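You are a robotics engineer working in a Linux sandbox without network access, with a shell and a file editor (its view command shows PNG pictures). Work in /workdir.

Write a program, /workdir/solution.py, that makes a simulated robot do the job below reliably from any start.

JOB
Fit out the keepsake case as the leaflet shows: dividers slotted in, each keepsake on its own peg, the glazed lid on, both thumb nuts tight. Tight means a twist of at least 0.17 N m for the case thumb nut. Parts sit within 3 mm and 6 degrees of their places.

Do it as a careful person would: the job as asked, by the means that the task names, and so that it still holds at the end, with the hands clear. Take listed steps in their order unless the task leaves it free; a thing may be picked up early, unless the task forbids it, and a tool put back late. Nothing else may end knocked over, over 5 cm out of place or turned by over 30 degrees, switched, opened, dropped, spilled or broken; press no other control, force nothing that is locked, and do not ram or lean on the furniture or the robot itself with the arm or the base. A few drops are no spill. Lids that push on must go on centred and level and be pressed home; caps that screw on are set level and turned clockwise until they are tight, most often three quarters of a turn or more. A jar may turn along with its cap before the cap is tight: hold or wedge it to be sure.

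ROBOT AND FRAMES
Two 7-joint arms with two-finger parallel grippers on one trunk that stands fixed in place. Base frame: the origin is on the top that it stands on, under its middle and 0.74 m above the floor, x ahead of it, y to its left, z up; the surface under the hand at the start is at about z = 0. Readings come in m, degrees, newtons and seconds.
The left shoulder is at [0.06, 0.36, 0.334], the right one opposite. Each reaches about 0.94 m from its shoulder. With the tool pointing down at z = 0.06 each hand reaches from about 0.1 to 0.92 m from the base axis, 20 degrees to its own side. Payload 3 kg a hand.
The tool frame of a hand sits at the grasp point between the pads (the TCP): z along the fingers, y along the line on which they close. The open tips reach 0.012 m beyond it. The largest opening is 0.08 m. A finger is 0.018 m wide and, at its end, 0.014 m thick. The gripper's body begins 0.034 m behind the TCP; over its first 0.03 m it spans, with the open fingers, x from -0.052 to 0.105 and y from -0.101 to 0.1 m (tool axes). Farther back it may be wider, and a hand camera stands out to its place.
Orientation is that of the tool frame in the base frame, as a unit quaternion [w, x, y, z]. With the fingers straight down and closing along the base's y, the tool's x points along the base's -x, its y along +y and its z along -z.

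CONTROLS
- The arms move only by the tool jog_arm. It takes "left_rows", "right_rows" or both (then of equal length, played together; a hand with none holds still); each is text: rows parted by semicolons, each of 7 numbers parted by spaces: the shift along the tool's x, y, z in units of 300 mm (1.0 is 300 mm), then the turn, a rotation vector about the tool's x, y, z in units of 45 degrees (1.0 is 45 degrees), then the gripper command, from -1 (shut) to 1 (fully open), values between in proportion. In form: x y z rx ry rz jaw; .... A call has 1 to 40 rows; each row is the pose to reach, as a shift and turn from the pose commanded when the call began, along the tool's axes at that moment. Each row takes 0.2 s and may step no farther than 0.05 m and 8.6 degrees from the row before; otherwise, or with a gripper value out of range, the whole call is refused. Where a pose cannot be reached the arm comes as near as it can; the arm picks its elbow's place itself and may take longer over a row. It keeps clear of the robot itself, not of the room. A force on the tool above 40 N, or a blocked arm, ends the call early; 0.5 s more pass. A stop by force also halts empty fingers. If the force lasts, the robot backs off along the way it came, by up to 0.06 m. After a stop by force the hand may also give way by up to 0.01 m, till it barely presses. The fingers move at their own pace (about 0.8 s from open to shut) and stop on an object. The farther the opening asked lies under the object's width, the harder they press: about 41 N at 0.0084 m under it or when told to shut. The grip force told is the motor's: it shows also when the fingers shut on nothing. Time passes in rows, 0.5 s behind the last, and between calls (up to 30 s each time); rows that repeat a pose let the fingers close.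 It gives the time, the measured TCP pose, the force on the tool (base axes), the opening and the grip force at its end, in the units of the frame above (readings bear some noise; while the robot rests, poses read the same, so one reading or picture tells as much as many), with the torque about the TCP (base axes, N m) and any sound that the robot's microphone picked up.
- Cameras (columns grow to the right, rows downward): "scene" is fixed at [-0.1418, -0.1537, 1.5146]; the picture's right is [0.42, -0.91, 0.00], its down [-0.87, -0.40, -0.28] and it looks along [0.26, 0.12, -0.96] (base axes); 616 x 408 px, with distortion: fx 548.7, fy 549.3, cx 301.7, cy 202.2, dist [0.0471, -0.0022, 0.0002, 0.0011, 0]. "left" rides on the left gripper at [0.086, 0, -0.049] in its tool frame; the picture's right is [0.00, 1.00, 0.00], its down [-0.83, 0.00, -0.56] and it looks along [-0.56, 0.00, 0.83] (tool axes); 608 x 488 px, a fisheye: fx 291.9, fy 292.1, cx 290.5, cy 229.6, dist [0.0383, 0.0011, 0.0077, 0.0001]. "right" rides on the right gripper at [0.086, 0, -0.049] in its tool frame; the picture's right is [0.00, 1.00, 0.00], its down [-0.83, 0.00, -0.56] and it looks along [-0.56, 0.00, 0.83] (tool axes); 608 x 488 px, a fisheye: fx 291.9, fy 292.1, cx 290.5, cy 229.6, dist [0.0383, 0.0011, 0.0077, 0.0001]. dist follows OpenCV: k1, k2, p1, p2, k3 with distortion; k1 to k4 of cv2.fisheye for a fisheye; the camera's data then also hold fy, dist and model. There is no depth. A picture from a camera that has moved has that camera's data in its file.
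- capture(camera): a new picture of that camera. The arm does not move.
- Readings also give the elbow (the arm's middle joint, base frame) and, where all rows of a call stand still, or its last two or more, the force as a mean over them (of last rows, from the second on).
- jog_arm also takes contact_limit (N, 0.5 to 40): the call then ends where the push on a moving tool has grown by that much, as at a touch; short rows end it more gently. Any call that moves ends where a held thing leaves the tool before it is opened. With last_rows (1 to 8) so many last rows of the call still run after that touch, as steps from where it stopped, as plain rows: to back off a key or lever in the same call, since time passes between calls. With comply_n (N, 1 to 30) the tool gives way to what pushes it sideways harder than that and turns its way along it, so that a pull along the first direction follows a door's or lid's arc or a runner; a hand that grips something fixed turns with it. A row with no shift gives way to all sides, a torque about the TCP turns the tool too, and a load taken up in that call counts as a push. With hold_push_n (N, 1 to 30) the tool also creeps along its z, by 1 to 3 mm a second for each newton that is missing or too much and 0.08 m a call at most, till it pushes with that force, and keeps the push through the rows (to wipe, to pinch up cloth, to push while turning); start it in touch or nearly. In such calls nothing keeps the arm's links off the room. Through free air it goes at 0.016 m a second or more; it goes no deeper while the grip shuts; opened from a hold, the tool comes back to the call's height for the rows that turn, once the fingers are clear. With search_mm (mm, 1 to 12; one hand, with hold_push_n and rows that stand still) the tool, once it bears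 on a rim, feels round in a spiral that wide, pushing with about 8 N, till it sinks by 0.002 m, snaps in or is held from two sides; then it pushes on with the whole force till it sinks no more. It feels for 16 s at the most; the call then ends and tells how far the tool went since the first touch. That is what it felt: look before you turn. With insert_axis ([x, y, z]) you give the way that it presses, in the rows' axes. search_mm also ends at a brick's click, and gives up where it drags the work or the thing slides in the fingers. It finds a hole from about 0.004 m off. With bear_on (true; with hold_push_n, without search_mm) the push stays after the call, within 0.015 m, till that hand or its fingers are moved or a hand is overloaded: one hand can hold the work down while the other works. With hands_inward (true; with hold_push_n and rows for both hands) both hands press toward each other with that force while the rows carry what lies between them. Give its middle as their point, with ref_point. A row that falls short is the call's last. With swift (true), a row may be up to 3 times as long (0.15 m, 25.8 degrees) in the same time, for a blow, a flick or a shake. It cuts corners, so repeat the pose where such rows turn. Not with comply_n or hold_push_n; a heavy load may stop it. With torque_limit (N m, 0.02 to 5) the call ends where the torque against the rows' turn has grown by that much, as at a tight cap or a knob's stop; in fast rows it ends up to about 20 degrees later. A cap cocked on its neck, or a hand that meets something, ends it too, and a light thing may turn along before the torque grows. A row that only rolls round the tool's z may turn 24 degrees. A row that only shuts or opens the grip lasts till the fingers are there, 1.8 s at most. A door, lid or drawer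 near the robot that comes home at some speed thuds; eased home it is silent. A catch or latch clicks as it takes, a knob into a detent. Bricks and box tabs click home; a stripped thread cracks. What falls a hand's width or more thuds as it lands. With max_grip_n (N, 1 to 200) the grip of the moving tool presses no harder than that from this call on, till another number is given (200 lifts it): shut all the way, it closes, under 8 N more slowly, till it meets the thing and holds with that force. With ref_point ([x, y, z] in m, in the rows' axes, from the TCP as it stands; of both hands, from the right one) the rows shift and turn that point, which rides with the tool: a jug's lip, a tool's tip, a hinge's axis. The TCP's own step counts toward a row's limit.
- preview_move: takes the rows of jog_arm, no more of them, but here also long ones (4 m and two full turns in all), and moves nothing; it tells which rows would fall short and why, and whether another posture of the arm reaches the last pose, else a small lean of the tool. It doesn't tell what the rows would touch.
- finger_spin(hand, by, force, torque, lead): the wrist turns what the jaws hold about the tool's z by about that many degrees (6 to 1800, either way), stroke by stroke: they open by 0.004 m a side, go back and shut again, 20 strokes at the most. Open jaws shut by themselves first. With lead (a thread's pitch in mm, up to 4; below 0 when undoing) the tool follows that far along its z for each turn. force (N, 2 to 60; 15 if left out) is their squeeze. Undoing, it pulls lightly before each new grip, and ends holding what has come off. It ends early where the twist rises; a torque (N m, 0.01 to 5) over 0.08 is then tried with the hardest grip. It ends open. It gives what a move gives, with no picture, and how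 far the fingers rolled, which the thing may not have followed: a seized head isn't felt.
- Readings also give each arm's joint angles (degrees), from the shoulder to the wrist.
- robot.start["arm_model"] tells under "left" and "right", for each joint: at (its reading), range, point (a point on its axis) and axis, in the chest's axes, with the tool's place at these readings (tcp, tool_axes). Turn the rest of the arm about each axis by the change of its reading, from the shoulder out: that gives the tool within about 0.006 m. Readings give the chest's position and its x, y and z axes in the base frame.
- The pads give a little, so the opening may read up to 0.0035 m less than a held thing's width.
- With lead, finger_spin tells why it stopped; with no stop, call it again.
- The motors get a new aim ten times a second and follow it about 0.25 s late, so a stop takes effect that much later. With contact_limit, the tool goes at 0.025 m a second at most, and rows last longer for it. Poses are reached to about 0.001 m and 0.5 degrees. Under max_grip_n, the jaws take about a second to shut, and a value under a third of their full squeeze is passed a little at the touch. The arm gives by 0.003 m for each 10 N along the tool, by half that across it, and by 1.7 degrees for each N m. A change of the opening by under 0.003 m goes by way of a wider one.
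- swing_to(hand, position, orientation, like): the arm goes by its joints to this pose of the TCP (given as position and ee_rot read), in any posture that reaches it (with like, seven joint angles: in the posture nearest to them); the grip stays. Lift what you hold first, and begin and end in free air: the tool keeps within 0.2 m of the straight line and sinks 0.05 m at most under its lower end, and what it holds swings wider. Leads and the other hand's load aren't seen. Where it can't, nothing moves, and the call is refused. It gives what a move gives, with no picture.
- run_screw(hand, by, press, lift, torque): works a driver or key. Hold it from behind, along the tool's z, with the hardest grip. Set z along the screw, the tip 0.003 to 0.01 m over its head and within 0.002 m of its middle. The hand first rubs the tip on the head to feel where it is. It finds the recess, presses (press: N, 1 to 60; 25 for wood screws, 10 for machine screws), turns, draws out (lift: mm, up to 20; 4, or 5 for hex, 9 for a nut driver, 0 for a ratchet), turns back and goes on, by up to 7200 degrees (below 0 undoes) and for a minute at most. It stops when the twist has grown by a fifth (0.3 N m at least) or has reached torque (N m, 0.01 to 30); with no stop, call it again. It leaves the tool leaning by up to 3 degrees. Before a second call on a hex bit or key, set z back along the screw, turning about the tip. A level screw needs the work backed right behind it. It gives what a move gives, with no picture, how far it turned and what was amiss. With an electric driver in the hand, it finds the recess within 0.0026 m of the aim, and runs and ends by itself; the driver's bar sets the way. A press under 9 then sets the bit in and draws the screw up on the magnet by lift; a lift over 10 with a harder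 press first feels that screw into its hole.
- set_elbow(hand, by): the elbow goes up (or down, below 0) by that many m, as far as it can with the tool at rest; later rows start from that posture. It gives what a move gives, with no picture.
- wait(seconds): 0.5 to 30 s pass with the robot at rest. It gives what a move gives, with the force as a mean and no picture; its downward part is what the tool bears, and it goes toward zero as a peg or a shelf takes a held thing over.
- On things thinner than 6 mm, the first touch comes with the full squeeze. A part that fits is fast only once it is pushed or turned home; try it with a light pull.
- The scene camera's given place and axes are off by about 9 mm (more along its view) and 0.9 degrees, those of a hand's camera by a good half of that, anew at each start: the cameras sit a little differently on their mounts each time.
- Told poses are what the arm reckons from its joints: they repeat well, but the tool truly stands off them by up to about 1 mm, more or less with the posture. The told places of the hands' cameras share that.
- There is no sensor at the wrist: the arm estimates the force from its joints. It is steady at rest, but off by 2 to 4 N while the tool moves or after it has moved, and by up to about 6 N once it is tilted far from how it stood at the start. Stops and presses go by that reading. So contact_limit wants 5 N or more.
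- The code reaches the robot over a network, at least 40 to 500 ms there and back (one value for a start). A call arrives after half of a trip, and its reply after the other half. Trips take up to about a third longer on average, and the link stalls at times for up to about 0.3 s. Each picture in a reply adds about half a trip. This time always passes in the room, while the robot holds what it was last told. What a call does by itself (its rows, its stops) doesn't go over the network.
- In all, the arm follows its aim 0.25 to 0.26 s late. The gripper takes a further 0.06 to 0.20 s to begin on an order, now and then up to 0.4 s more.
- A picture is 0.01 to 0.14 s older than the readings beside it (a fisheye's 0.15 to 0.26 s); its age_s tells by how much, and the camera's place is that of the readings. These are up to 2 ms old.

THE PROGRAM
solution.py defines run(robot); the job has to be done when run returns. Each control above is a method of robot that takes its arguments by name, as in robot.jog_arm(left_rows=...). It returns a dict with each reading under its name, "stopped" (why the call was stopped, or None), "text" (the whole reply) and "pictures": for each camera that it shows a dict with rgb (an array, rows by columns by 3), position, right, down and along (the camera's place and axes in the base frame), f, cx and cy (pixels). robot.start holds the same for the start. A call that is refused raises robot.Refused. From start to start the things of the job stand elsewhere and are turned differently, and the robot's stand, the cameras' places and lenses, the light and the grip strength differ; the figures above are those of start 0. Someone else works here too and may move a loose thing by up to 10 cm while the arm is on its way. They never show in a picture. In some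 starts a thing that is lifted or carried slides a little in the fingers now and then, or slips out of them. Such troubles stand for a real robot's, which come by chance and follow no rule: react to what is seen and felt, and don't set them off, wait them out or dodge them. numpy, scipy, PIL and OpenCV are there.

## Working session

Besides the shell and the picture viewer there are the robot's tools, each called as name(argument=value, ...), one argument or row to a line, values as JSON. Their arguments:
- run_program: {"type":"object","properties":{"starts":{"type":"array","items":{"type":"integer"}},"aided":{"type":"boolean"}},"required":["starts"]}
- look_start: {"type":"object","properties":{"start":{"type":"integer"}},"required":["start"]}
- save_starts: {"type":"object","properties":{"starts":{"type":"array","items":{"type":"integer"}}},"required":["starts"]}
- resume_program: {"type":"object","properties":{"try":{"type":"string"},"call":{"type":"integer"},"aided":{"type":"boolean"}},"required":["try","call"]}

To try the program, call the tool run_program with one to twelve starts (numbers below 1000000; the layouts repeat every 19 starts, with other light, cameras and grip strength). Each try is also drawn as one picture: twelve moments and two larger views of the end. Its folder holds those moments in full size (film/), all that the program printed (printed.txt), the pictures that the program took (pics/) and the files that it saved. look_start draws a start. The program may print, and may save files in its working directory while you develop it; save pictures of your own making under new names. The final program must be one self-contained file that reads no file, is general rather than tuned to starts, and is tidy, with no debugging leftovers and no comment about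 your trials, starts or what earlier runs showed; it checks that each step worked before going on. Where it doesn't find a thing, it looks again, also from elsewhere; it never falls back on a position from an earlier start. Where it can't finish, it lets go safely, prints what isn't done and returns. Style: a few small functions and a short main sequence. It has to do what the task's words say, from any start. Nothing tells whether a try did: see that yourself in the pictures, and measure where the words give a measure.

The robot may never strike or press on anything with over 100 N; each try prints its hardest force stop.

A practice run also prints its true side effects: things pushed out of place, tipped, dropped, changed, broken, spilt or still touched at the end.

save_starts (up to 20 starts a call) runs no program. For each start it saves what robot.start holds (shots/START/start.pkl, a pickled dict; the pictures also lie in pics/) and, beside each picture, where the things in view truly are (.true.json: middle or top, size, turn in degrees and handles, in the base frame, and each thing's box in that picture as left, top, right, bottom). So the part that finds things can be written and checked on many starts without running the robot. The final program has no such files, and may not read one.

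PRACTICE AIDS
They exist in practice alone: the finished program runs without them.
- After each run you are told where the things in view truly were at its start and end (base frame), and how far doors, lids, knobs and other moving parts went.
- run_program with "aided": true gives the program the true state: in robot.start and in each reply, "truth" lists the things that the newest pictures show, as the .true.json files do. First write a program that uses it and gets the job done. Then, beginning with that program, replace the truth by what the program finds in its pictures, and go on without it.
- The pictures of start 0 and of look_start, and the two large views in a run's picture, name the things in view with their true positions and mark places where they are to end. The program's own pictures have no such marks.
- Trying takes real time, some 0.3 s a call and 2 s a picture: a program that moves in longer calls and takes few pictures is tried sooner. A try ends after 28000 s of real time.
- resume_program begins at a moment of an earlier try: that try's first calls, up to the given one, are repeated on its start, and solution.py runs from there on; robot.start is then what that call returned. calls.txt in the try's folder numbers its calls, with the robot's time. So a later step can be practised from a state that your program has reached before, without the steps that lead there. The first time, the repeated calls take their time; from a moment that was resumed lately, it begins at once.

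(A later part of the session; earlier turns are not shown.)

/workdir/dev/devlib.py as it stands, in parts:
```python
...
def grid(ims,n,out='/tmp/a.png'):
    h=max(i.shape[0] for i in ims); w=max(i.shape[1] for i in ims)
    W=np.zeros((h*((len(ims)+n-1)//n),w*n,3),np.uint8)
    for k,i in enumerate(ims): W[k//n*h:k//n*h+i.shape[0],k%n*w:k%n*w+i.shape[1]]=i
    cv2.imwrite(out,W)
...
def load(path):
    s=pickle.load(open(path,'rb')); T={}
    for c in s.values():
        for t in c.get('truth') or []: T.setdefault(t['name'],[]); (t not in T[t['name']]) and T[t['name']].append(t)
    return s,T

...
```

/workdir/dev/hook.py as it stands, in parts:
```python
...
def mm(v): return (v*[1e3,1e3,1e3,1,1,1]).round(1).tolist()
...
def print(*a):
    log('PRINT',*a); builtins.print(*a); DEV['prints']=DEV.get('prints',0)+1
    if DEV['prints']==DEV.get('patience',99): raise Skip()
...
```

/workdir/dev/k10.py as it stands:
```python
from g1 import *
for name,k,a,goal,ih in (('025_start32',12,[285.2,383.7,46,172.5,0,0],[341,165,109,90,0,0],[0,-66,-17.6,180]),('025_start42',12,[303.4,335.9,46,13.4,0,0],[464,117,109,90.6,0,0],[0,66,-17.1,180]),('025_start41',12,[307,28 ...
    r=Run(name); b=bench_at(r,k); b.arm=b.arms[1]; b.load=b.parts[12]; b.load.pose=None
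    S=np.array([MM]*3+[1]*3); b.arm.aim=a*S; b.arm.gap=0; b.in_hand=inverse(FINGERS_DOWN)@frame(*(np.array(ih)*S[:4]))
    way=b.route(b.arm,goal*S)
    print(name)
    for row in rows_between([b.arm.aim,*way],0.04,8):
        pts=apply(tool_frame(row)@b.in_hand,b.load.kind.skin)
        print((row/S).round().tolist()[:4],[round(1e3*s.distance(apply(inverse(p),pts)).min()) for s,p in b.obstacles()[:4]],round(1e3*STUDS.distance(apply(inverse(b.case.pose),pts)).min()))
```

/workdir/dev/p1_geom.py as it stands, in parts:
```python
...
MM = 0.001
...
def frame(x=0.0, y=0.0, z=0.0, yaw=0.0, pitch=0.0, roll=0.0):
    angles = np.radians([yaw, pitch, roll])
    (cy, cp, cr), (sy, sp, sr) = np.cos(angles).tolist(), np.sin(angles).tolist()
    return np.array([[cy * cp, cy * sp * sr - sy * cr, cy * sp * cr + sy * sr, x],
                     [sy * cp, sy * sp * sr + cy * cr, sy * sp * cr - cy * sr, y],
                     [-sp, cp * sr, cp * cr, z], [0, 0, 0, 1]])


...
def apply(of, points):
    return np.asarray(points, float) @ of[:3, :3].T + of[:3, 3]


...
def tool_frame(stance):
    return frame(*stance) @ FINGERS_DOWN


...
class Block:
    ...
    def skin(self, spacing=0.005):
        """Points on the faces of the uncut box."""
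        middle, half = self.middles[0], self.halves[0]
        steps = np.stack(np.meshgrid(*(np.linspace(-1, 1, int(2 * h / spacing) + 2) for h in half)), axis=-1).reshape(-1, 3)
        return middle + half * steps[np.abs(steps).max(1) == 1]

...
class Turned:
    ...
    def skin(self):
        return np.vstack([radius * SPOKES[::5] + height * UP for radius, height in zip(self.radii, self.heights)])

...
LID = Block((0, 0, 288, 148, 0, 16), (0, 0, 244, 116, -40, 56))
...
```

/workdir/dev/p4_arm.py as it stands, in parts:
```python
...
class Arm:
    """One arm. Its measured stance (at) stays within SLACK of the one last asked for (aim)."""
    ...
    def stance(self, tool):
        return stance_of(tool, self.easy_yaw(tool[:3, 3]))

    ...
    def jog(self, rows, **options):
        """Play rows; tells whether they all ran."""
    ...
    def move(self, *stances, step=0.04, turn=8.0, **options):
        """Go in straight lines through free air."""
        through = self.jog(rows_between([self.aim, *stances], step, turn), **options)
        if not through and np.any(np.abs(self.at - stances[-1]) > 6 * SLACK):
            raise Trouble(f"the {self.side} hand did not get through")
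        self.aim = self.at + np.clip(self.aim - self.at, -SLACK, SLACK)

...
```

```bash
cd /workdir/dev; export OMP_NUM_THREADS=1; sed -i "s/'025_start32',12/'025_start32',1/; s/'025_start42',12/'025_start42',2/; s/'025_start41',12/'025_start41',3/" k10.py; python k10.py
```

```text
025_start32
[285.0, 384.0, 83.0, 172.0] [338, 13, 622, 108] 55
[285.0, 384.0, 120.0, 172.0] [338, 15, 622, 124] 55
[293.0, 365.0, 120.0, 166.0] [317, 23, 587, 106] 23
[300.0, 347.0, 120.0, 159.0] [299, 34, 553, 90] 20
[306.0, 329.0, 120.0, 152.0] [285, 45, 519, 78] 20
[312.0, 311.0, 120.0, 145.0] [276, 59, 486, 68] 20
[317.0, 292.0, 120.0, 138.0] [268, 73, 455, 61] 20
[323.0, 274.0, 120.0, 131.0] [262, 89, 425, 57] 20
[327.0, 256.0, 120.0, 124.0] [259, 106, 397, 57] 20
[331.0, 237.0, 120.0, 118.0] [259, 124, 371, 58] 20
[334.0, 219.0, 120.0, 111.0] [261, 142, 347, 63] 20
[337.0, 201.0, 120.0, 104.0] [267, 162, 324, 71] 20
[339.0, 183.0, 120.0, 97.0] [277, 183, 304, 81] 20
[341.0, 165.0, 120.0, 90.0] [293, 204, 286, 93] 20
[341.0, 165.0, 109.0, 90.0] [293, 204, 286, 88] 9
025_start42
[303.0, 336.0, 81.0, 13.0] [270, 12, 560, 99] 91
[303.0, 336.0, 116.0, 13.0] [270, 13, 560, 116] 91
[303.0, 336.0, 150.0, 13.0] [270, 15, 560, 134] 91
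[303.0, 336.0, 185.0, 13.0] [270, 18, 560, 151] 91
[303.0, 336.0, 220.0, 13.0] [270, 22, 560, 169] 121
[330.0, 311.0, 220.0, 13.0] [245, 42, 535, 146] 121
[354.0, 285.0, 220.0, 13.0] [219, 60, 509, 125] 121
[377.0, 259.0, 220.0, 13.0] [198, 80, 482, 105] 121
[398.0, 231.0, 220.0, 13.0] [210, 103, 455, 87] 121
[417.0, 203.0, 220.0, 13.0] [220, 128, 427, 70] 121
[435.0, 175.0, 220.0, 13.0] [229, 153, 399, 55] 121
[450.0, 146.0, 220.0, 13.0] [238, 179, 370, 42] 121
[464.0, 117.0, 220.0, 13.0] [251, 206, 341, 30] 121
[464.0, 117.0, 220.0, 21.0] [239, 209, 323, 34] 121
[464.0, 117.0, 220.0, 29.0] [230, 215, 306, 40] 121
[464.0, 117.0, 220.0, 37.0] [225, 210, 295, 49] 121
[464.0, 117.0, 220.0, 44.0] [223, 208, 294, 59] 121
[464.0, 117.0, 220.0, 52.0] [225, 210, 292, 71] 121
[464.0, 117.0, 220.0, 60.0] [230, 215, 288, 84] 121
[464.0, 117.0, 220.0, 67.0] [239, 226, 280, 98] 121
[464.0, 117.0, 220.0, 75.0] [252, 241, 270, 114] 121
[464.0, 117.0, 220.0, 83.0] [267, 230, 256, 130] 121
[464.0, 117.0, 220.0, 91.0] [282, 216, 270, 145] 121
[464.0, 117.0, 183.0, 91.0] [282, 212, 270, 127] 84
[464.0, 117.0, 146.0, 91.0] [282, 209, 270, 108] 47
[464.0, 117.0, 109.0, 91.0] [282, 207, 270, 90] 10
025_start41
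[307.0, 288.0, 81.0, 2.0] [249, 24, 539, 100] 30
[307.0, 288.0, 116.0, 2.0] [249, 26, 539, 117] 30
[307.0, 288.0, 150.0, 2.0] [249, 27, 539, 135] 51
[307.0, 288.0, 185.0, 2.0] [249, 31, 539, 152] 86
[307.0, 288.0, 220.0, 2.0] [249, 35, 539, 170] 121
[336.0, 266.0, 220.0, 2.0] [227, 62, 517, 145] 121
[363.0, 244.0, 220.0, 2.0] [204, 88, 494, 122] 121
[388.0, 220.0, 220.0, 2.0] [204, 113, 470, 100] 121
[412.0, 195.0, 220.0, 2.0] [225, 139, 446, 79] 121
[434.0, 169.0, 220.0, 2.0] [245, 166, 420, 60] 121
[454.0, 142.0, 220.0, 2.0] [264, 193, 393, 42] 121
[473.0, 115.0, 220.0, 2.0] [283, 221, 366, 26] 121
[473.0, 115.0, 220.0, 10.0] [266, 215, 346, 27] 121
[473.0, 115.0, 220.0, 18.0] [252, 216, 327, 30] 121
[473.0, 115.0, 220.0, 26.0] [242, 223, 309, 36] 121
[473.0, 115.0, 220.0, 34.0] [235, 220, 300, 44] 121
[473.0, 115.0, 220.0, 42.0] [232, 217, 299, 54] 121
[473.0, 115.0, 220.0, 50.0] [233, 218, 296, 66] 121
[473.0, 115.0, 220.0, 58.0] [238, 223, 290, 79] 121
[473.0, 115.0, 220.0, 66.0] [247, 232, 283, 94] 121
[473.0, 115.0, 220.0, 74.0] [259, 245, 272, 110] 121
[473.0, 115.0, 220.0, 82.0] [274, 241, 259, 127] 121
[473.0, 115.0, 220.0, 90.0] [293, 226, 278, 144] 121
[473.0, 115.0, 183.0, 90.0] [293, 222, 278, 125] 84
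[473.0, 115.0, 146.0, 90.0] [293, 219, 278, 107] 47
[473.0, 115.0, 109.0, 90.0] [293, 217, 278, 88] 10
```

```bash
cd /workdir/dev; cat mk.sh; cat > x8.py <<'EOF'


def main(robot):
    robot.start.setdefault('arm_model',{s:{'point':[[.06,.36*k,.3]]} for s,k in (('left',1),('right',-1))})
    arm=Arm(robot,'right'); arm.gap=0; arm.aim=arm.at
    def see():
        r=robot.capture(camera='right'); t=[t for t in r['truth'] if 'lid' in t['name']]
        builtins.print(mm(arm.at),[(x['centre'],x['tilt']) for x in t],robot.last['right_contact_force'],robot.last['right_wrist_torque'])
    see()
    S=np.array([MM]*3+[1]*3)
    for row in ([285,384,65,172.5],[285,384,85,172.5],[285,384,105,172.5],[285,384,120,172.5],[293,365,120,166],[300,347,120,159],[312,311,120,145],[331,237,120,118]):
        arm.move(np.r_[row,0,0]*S); see()
    robot.capture(camera='scene')
EOF
./mk.sh x8.py
```

```text
#!/bin/bash
# mk.sh test.py : build solution.py from modules + dev hook + test
cd /workdir/dev; cat p[0-9]_*.py hook.py "$@" > ../solution.py; python -c "import ast;ast.parse(open('../solution.py').read())"
```

resume_program(
  try="025_start32",
  call=175,
  aided=true,
)

```text
start 32: the program ran to its end; ended at 341 s after 18 calls; force stops 0; side effects: kc lid is still touched; picture: runs/026_start32/film.png
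truly, at the start (base frame, m): keepsake case middle [0.407, 0.165, 0.046], turned -90.0 degrees; long divider middle [0.289, 0.165, 0.022], turned -90.0 degrees; short divider middle [0.242, 0.245, 0.022], turned -90.0 degrees; short divider middle [0.242, 0.085, 0.022], turned -90.0 degrees; short divider middle [0.197, 0.165, 0.022], turned -90.0 degrees; urchin shell middle [0.18, -0.008, 0.02], turned 90.0 degrees; pine cone middle [0.059, 0.061, 0.019], turned -43.0 degrees; thread reel middle [0.348, -0.054, 0.025], turned 9.0 degrees; table bell middle [0.515, -0.114, 0.027], turned 95.0 degrees; bottle cork middle [0.466, -0.008, 0.027], turned 96.0 degrees; chess pawn middle [0.2, -0.154, 0.028], turned 45.0 degrees; toy lighthouse middle [0.249, -0.218, 0.019], turned 138.0 degrees; painted egg middle [0.123, 0.111, 0.017], turned 7.0 degrees; glazed case lid middle [0.294, 0.449, 0.017], turned 173.0 degrees; case thumb nut middle [0.103, 0.249, 0.005], turned -17.0 degrees; case thumb nut middle [0.165, -0.217, 0.005], turned 144.0 degrees
truly, at the end (base frame, m): keepsake case middle [0.407, 0.165, 0.046], turned -90.0 degrees; long divider middle [0.289, 0.165, 0.022], turned -90.0 degrees; short divider middle [0.242, 0.245, 0.022], turned -90.0 degrees; short divider middle [0.242, 0.085, 0.022], turned -90.0 degrees; short divider middle [0.197, 0.165, 0.022], turned -90.0 degrees; urchin shell middle [0.18, -0.008, 0.02], turned 90.0 degrees; pine cone middle [0.059, 0.061, 0.019], turned -43.0 degrees; thread reel middle [0.348, -0.054, 0.025], turned 9.0 degrees; table bell middle [0.515, -0.114, 0.027], turned 95.0 degrees; bottle cork middle [0.466, -0.008, 0.027], turned 96.0 degrees; chess pawn middle [0.2, -0.154, 0.028], turned 45.0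 degrees; painted egg middle [0.123, 0.111, 0.017], turned 7.0 degrees; glazed case lid middle [0.391, 0.265, 0.109], turned 118.0 degrees; case thumb nut middle [0.103, 0.249, 0.005], turned -17.0 degrees; case thumb nut middle [0.165, -0.217, 0.005], turned 144.0 degrees; keepsake project board middle [0.347, 0.165, 0.01], turned -90.0 degrees
[285.6, 383.8, 45.5, 172.5, 0.6, -0.2] [([0.295, 0.449, 0.036], 4)] [-0.7, -1.4, -5.5] [0.21, -0.34, 0.35]
[284.8, 384.0, 65.1, 172.0, 0.1, -0.0] [([0.296, 0.449, 0.055], 11)] [0.3, 2.6, -5.5] [-0.14, -0.07, -0.01]
[285.9, 384.4, 85.7, 171.7, -0.1, -0.2] [([0.297, 0.449, 0.076], 14)] [2.6, 3.9, -4.6] [-0.23, -0.12, -0.27]
[285.4, 383.5, 105.1, 172.7, -0.2, -0.2] [([0.296, 0.448, 0.095], 18)] [1.5, 0.3, -4.3] [0.0, -0.28, -0.06]
[285.1, 383.6, 120.6, 173.1, -0.4, -0.1] [([0.295, 0.449, 0.11], 20)] [2.4, -0.4, -2.5] [-0.18, -0.16, 0.24]
[291.5, 364.0, 120.2, 166.3, -0.4, -0.1] [([0.31, 0.427, 0.11], 19)] [-0.9, 0.1, -2.1] [-0.06, -0.21, 0.42]
[299.2, 347.2, 120.7, 159.1, -0.2, -0.3] [([0.325, 0.408, 0.11], 20)] [-1.6, -0.5, -2.5] [-0.02, -0.32, 0.38]
[312.6, 311.0, 119.7, 145.1, -0.1, -0.1] [([0.352, 0.364, 0.109], 20)] [0.3, 1.5, -2.9] [-0.14, -0.13, 0.28]
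[331.3, 236.6, 119.6, 118.2, -0.6, 0.2] [([0.391, 0.265, 0.109], 19)] [0.1, -0.5, -2.5] [0.05, -0.02, 0.22]
```

```bash
cd /workdir/dev; ls ../runs/026_start32/pics | tail -30 | tr '\n' ' '; python - <<'EOF'
from devlib import *
fs=sorted(glob.glob('../runs/026_start32/pics/*.png'))
fs=[f for f in fs if 'right' in f][-9:]; sc=[f for f in glob.glob('../runs/026_start32/pics/*scene.png')]
ims=[cv2.imread(f)[::-1,::-1] for f in (fs[0],fs[2],fs[4])]+[cv2.imread(sorted(sc)[-1])]
grid(ims,2)
EOF
```

```text
205_right.json 205_right.png 207_right.json 207_right.png 209_right.json 209_right.png 211_right.json 211_right.png 214_right.json 214_right.png 216_right.json 216_right.png 218_right.json 218_right.png 220_right.json 220_right.png 222_right.json 222_right.png 223_scene.json 223_scene.png 
```

View /tmp/a.png

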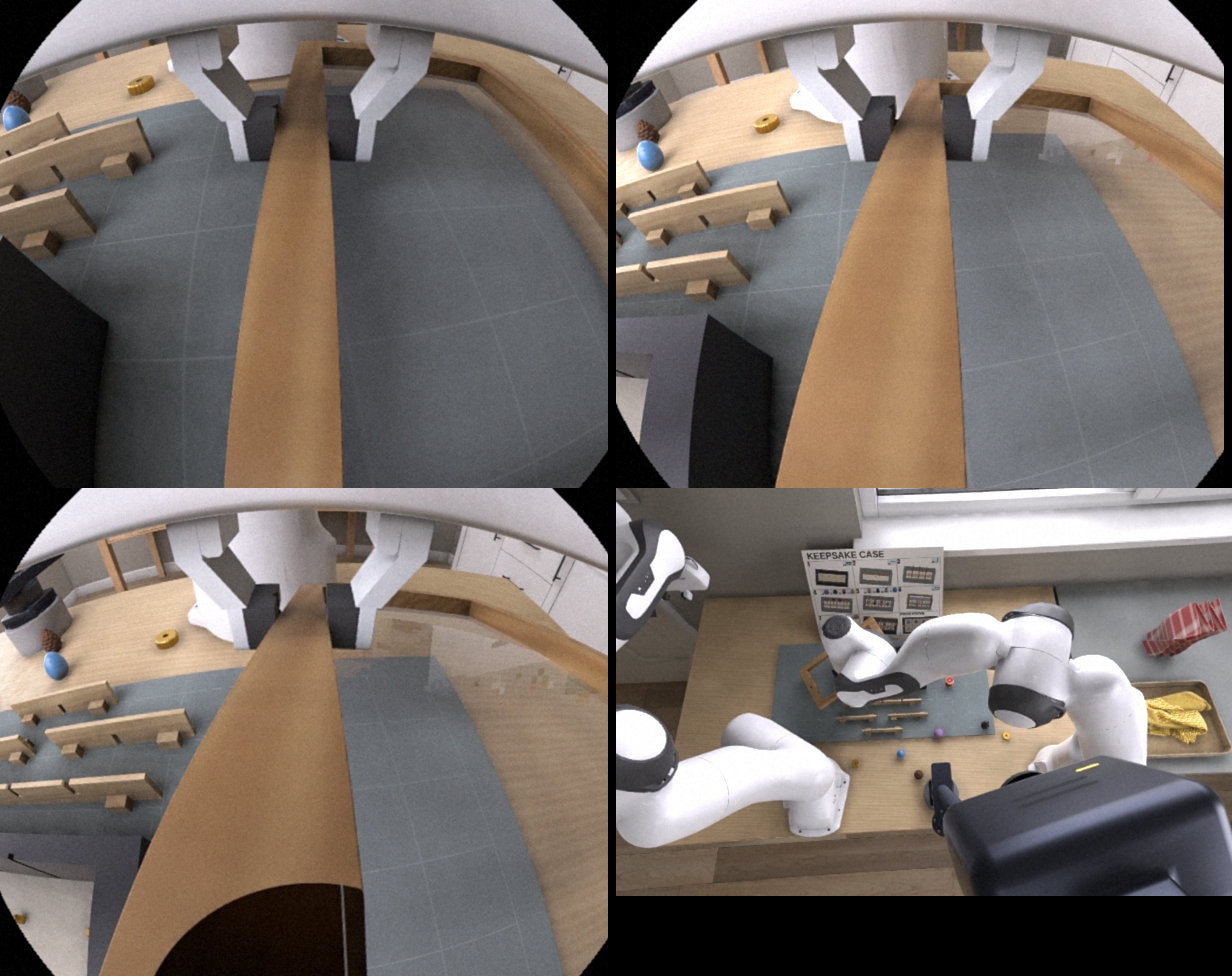

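```bash
cd /workdir/dev; cat > x8.py <<'EOF'


def main(robot):
    robot.start.setdefault('arm_model',{s:{'point':[[.06,.36*k,.3]]} for s,k in (('left',1),('right',-1))})
    arm=Arm(robot,'left'); arm.gap=0; arm.aim=arm.at
    def see(w):
        r=robot.capture(camera='left'); t=[t for t in r['truth'] if t['name'] in ('keepsake case','urchin shell')]
        builtins.print(w,mm(arm.at),arm.opening,[(x['centre'],x['tilt']) for x in t],robot.last['left_contact_force'])
    see('start')
    arm.gap=arm.opening+3.5*MM
    for i in range(4):
        arm.jog([arm.aim],max_grip_n=200); see('open')
    for back in (0.005,0.005,0.005,0.005,0.02):
        arm.move(arm.stance(tool_frame(arm.aim) @ frame(z=-back)), step=0.005); see('back')
EOF
./mk.sh x8.py
```

```text
(no output)
```

resume_program(
  try="025_start34",
  call=85,
  aided=true,
)

```text
start 34: the program ran to its end; ended at 158 s after 19 calls; force stops 0; side effects: none; picture: runs/027_start34/film.png
truly, at the start (base frame, m): keepsake case middle [0.357, 0.065, 0.046], turned -90.0 degrees; long divider middle [0.239, 0.065, 0.022], turned -90.0 degrees; short divider middle [0.192, 0.145, 0.022], turned -90.0 degrees; short divider middle [0.192, -0.015, 0.022], turned -90.0 degrees; short divider middle [0.147, 0.065, 0.022], turned -90.0 degrees; urchin shell middle [0.267, -0.154, 0.02], turned -15.0 degrees; pine cone middle [0.204, -0.317, 0.011], turned -15.0 degrees; thread reel middle [0.132, -0.249, 0.025], turned -1.0 degrees; table bell middle [0.423, -0.353, 0.018], turned -163.0 degrees; bottle cork middle [0.359, -0.271, 0.027], turned -170.0 degrees; chess pawn middle [0.052, -0.08, 0.019], turned 139.0 degrees; toy lighthouse middle [0.338, -0.209, 0.028], turned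 21.0 degrees; painted egg middle [0.522, -0.259, 0.017], turned -50.0 degrees; glazed case lid middle [0.264, 0.41, 0.017], turned -58.0 degrees; case thumb nut middle [0.316, -0.325, 0.005], turned 125.0 degrees; case thumb nut middle [0.077, 0.196, 0.005], turned 146.0 degrees
truly, at the end (base frame, m): keepsake case middle [0.36, 0.068, 0.046], turned -91.0 degrees; long divider middle [0.239, 0.065, 0.022], turned -90.0 degrees; short divider middle [0.192, 0.145, 0.022], turned -90.0 degrees; short divider middle [0.192, -0.015, 0.022], turned -90.0 degrees; short divider middle [0.147, 0.065, 0.022], turned -90.0 degrees; urchin shell middle [0.391, 0.161, 0.028], turned 32.0 degrees; pine cone middle [0.204, -0.317, 0.011], turned -15.0 degrees; thread reel middle [0.132, -0.249, 0.025], turned -1.0 degrees; table bell middle [0.423, -0.353, 0.018], turned -163.0 degrees; bottle cork middle [0.359, -0.271, 0.027], turned -170.0 degrees; chess pawn middle [0.052, -0.08, 0.019], turned 139.0 degrees; toy lighthouse middle [0.338, -0.209, 0.028], turned 21.0 degrees; painted egg middle [0.522, -0.259, 0.017], turned -50.0 degrees; glazed case lid middle [0.264, 0.41, 0.017], turned -58.0 degrees; case thumb nut middle [0.316, -0.325, 0.005], turned 125.0 degrees; case thumb nut middle [0.077, 0.196, 0.005], turned 146.0 degrees
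start [386.6, 156.7, 40.2, -45.2, -0.3, 7.1] 0.0284 [([0.357, 0.065, 0.046], 0), ([0.388, 0.157, 0.029], 9)] [-1.6, 0.5, 1.4]
open [388.5, 157.4, 40.6, -45.2, -0.2, 7.2] 0.0331 [([0.36, 0.068, 0.046], 0), ([0.391, 0.16, 0.028], 0)] [0.8, 2.6, 1.2]
open [388.5, 157.3, 40.6, -45.2, -0.2, 7.2] 0.0328 [([0.36, 0.068, 0.046], 0), ([0.391, 0.16, 0.028], 0)] [0.8, 2.5, 1.2]
open [388.5, 157.3, 40.6, -45.2, -0.2, 7.2] 0.0328 [([0.36, 0.068, 0.046], 0), ([0.391, 0.16, 0.028], 0)] [0.7, 2.4, 1.3]
open [388.4, 157.3, 40.6, -45.2, -0.2, 7.2] 0.0328 [([0.36, 0.068, 0.046], 0), ([0.391, 0.16, 0.028], 0)] [0.7, 2.4, 1.3]
back [386.8, 156.6, 44.7, -45.1, -0.1, 7.1] 0.0325 [([0.36, 0.068, 0.046], 0), ([0.391, 0.16, 0.029], 4)] [-0.3, 0.8, -0.7]
back [385.7, 156.3, 49.8, -45.3, -0.3, 7.1] 0.0325 [([0.36, 0.068, 0.046], 0), ([0.391, 0.161, 0.028], 0)] [-0.7, 0.4, -0.4]
back [385.7, 155.3, 54.9, -45.1, -0.1, 7.1] 0.0325 [([0.36, 0.068, 0.046], 0), ([0.391, 0.161, 0.028], 0)] [-1.3, 1.0, -1.1]
back [385.0, 155.0, 59.7, -45.3, -0.3, 7.1] 0.0325 [([0.36, 0.068, 0.046], 0), ([0.391, 0.161, 0.028], 0)] [-1.7, -0.1, -1.8]
back [383.2, 153.8, 79.6, -45.3, -0.3, 7.1] 0.0325 [([0.36, 0.068, 0.046], 0), ([0.391, 0.161, 0.028], 0)] [-2.1, 0.7, -0.6]
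```

```bash
cd /workdir/dev; diff -q p7_steps.py bak/025/p7_steps.py; diff -q p5_bench.py bak/025/p5_bench.py; cat h1.py; python - <<'EOF'
from devlib import *
for n in range(19):
    d=json.load(open(f'/workdir/shots/{n}/pics/000_scene.true.json')); ts=d if isinstance(d,list) else d['things']
    t=[t for t in ts if 'lid' in t['name']]
    if not t: print(n,'no lid'); continue
    t=t[0]; pts=apply(frame(*t['centre'][:2],.009,t['yaw']),LID.skin())
    print(n,t['centre'],t['yaw'],round(np.linalg.norm(pts[:,:2]-[.06,.36],axis=1).min()*1e3),end=' | ')
EOF
```

```text
from devlib import *
from f2 import Fake
TN={'case':'keepsake case','lid':'glazed case lid','thumb nut':'case thumb nut'}
def layout(n):
    d=json.load(open(f'../shots/{n}/pics/000_scene.true.json')); ts=d if isinstance(d,list) else d['things']
    T={}
    for t in ts: T.setdefault(t['name'],[]).append(t)
    b=Bench(Fake,leaflet_parts()); c=T['keepsake case'][0]
    b.place_case(frame(*c['centre'][:2],MAT_Z,wrap(c['yaw']+90,180)-90))
    ld=T['long divider'][0]['centre']; b.mat=frame(ld[0]+.058,ld[1])
    behind=b.mat@frame(.1855); b.fixtures.append((LEAFLET,behind@frame(z=.005,pitch=30))); b.walls.append((WALL,behind))
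    for p in b.parts:
        l=T.get(TN.get(p.name,p.name))
        if not l: print('missing',n,p.name); continue
        t=l.pop(0); p.truth=t
        loc=apply(inverse(b.mat),t['centre']); out=np.abs(loc[:2])-MAT.halves[0,:2]
        yaw=t['yaw'] if t['tilt']<5 else (0 if loc[0]>0 else 180) if out[0]>out[1] else (90 if loc[1]>0 else -90)
        p.pose=frame(*t['centre'],yaw,t['tilt'])@inverse(p.kind.middle)
        p.pose=settled(p.kind,p.pose[None],b.ground)[0]
    note_holders(b)
    return b
def best(b,options,arms):
    moves=[]
    for (cost,tools,plan),(arm,extra) in itertools.product(options,arms.items()):
        st=[arm.stance(t) for t in tools]; strain=max(arm.strain(s) for s in st)
        moves.append(Move(cost+extra+strain,arm,st,plan))
    moves=sorted((m for m in moves if m.cost<50),key=lambda m:m.cost)
    return moves
def plan(b,p):
    seat=b.case.pose@p.seat
    far={arm:min(8,arm.strain(np.r_[seat[:3,3],arm.easy_yaw(seat[:3,3]),0,0])) for arm in b.arms}
    m=best(b,grip_options(b,p,upright_grips(p.kind),p.kind.gap),far)
    if m: return 'direct' if far[m[0].arm]<8 else 'handover',m
    if p.kind.round:
        m=best(b,itertools.islice(grip_options(b,p,slanted_grips(p),p.kind.gap+.006),250),dict.fromkeys(b.arms,0))
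        if m: return 'slant',m
    return 'NONE',[]
if __name__=='__main__':
  for n in map(int,sys.argv[1:]):
    b=layout(n)
    for p in b.parts:
        if p.pose is None: continue
        t0=time.time(); how,m=plan(b,p)
        if how!='direct' or m[0].cost>3.0:
            print(n,p.name,(p.pose[:2,3]*1e3).round(),'tilt %d'%lean(p.pose),how,len(m),*(['%.1f'%m[0].cost,m[0].arm.side,(m[0].stances[1]*[1e3,1e3,1e3,1,1,1]).round(), 'tilt after %d'%lean(set_down_pose(p.kind,inverse(m[0].plan))[1]@inverse(m[0].plan)) if how=='slant' else ''] if m else []),'zone %.1f'%(1e3*min(z.distance(apply(tool_frame(m[0].stances[1]),hand_points(.036))-c).min() for z,c in b.zones)) if m else '','%.1fs'%(time.time()-t0))
        p.seated=True; b.place_case(b.case.pose)
0 [0.368, 0.452, 0.017] -50.0 221 | 1 [0.347, 0.475, 0.017] 0.0 149 | 2 [0.273, 0.393, 0.017] 173.0 63 | 3 [0.304, 0.354, 0.017] 2.0 100 | 4 [0.288, 0.401, 0.017] -167.0 87 | 5 [0.299, 0.461, 0.017] -27.0 127 | 6 [0.3, 0.557, 0.017] 5.0 151 | 7 [0.386, 0.544, 0.017] -64.0 300 | 8 [0.317, 0.34, 0.017] -16.0 109 | 9 [0.367, 0.503, 0.017] -176.0 179 | 10 [0.347, 0.475, 0.017] 0.0 149 | 11 [0.288, 0.536, 0.017] 150.0 192 | 12 [0.339, 0.475, 0.016] -162.0 157 | 13 [0.294, 0.449, 0.017] 173.0 88 | 14 [0.302, 0.529, 0.017] 130.0 220 | 15 [0.264, 0.41, 0.017] -58.0 126 | 16 [0.36, 0.429, 0.017] 34.0 148 | 17 [0.346, 0.559, 0.017] -48.0 272 | 18 [0.356, 0.344, 0.017] -6.0 152 | 
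```

```bash
cd /workdir/dev; python - <<'EOF'
from devlib import *
for n in range(19):
    s=pickle.load(open(f'/workdir/shots/{n}/start.pkl','rb'))
    print(n,s['arm_model']['left']['point'][0],s['chest position'],'head' if 'head pan tilt' in s else '',end=' | ')
ims=[]
for n in (2,4,13,3):
    im=cv2.imread(f'/workdir/shots/{n}/pics/000_scene.png'); ims.append(im)
grid(ims,2)
EOF
```

```text
0 [0.06, 0.36, 0.0] [-0.0001, -0.0001, 0.334]  | 1 [0.06, 0.36, 0.0] [0.0001, -0.0002, 0.3339]  | 2 [0.06, 0.36, 0.0] [-0.0, 0.0, 0.3338]  | 3 [0.06, 0.36, 0.0] [0.0, -0.0001, 0.334]  | 4 [0.06, 0.36, 0.0] [0.0001, -0.0001, 0.3339]  | 5 [0.06, 0.36, 0.0] [0.0001, -0.0, 0.3341]  | 6 [0.06, 0.36, 0.0] [-0.0002, -0.0001, 0.3341]  | 7 [0.06, 0.36, 0.0] [0.0, -0.0001, 0.334]  | 8 [0.06, 0.36, 0.0] [-0.0002, -0.0002, 0.3339]  | 9 [0.06, 0.36, 0.0] [-0.0, -0.0, 0.334]  | 10 [0.06, 0.36, 0.0] [-0.0, -0.0002, 0.3339]  | 11 [0.06, 0.36, 0.0] [0.0001, 0.0001, 0.334]  | 12 [0.06, 0.36, 0.0] [-0.0, 0.0001, 0.3341]  | 13 [0.06, 0.36, 0.0] [0.0001, 0.0, 0.334]  | 14 [0.06, 0.36, 0.0] [-0.0001, 0.0001, 0.3341]  | 15 [0.06, 0.36, 0.0] [-0.0002, -0.0001, 0.3341]  | 16 [0.06, 0.36, 0.0] [-0.0001, -0.0001, 0.3339]  | 17 [0.06, 0.36, 0.0] [0.0001, -0.0, 0.3342]  | 18 [0.06, 0.36, 0.0] [-0.0001, 0.0, 0.334]  | 
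```

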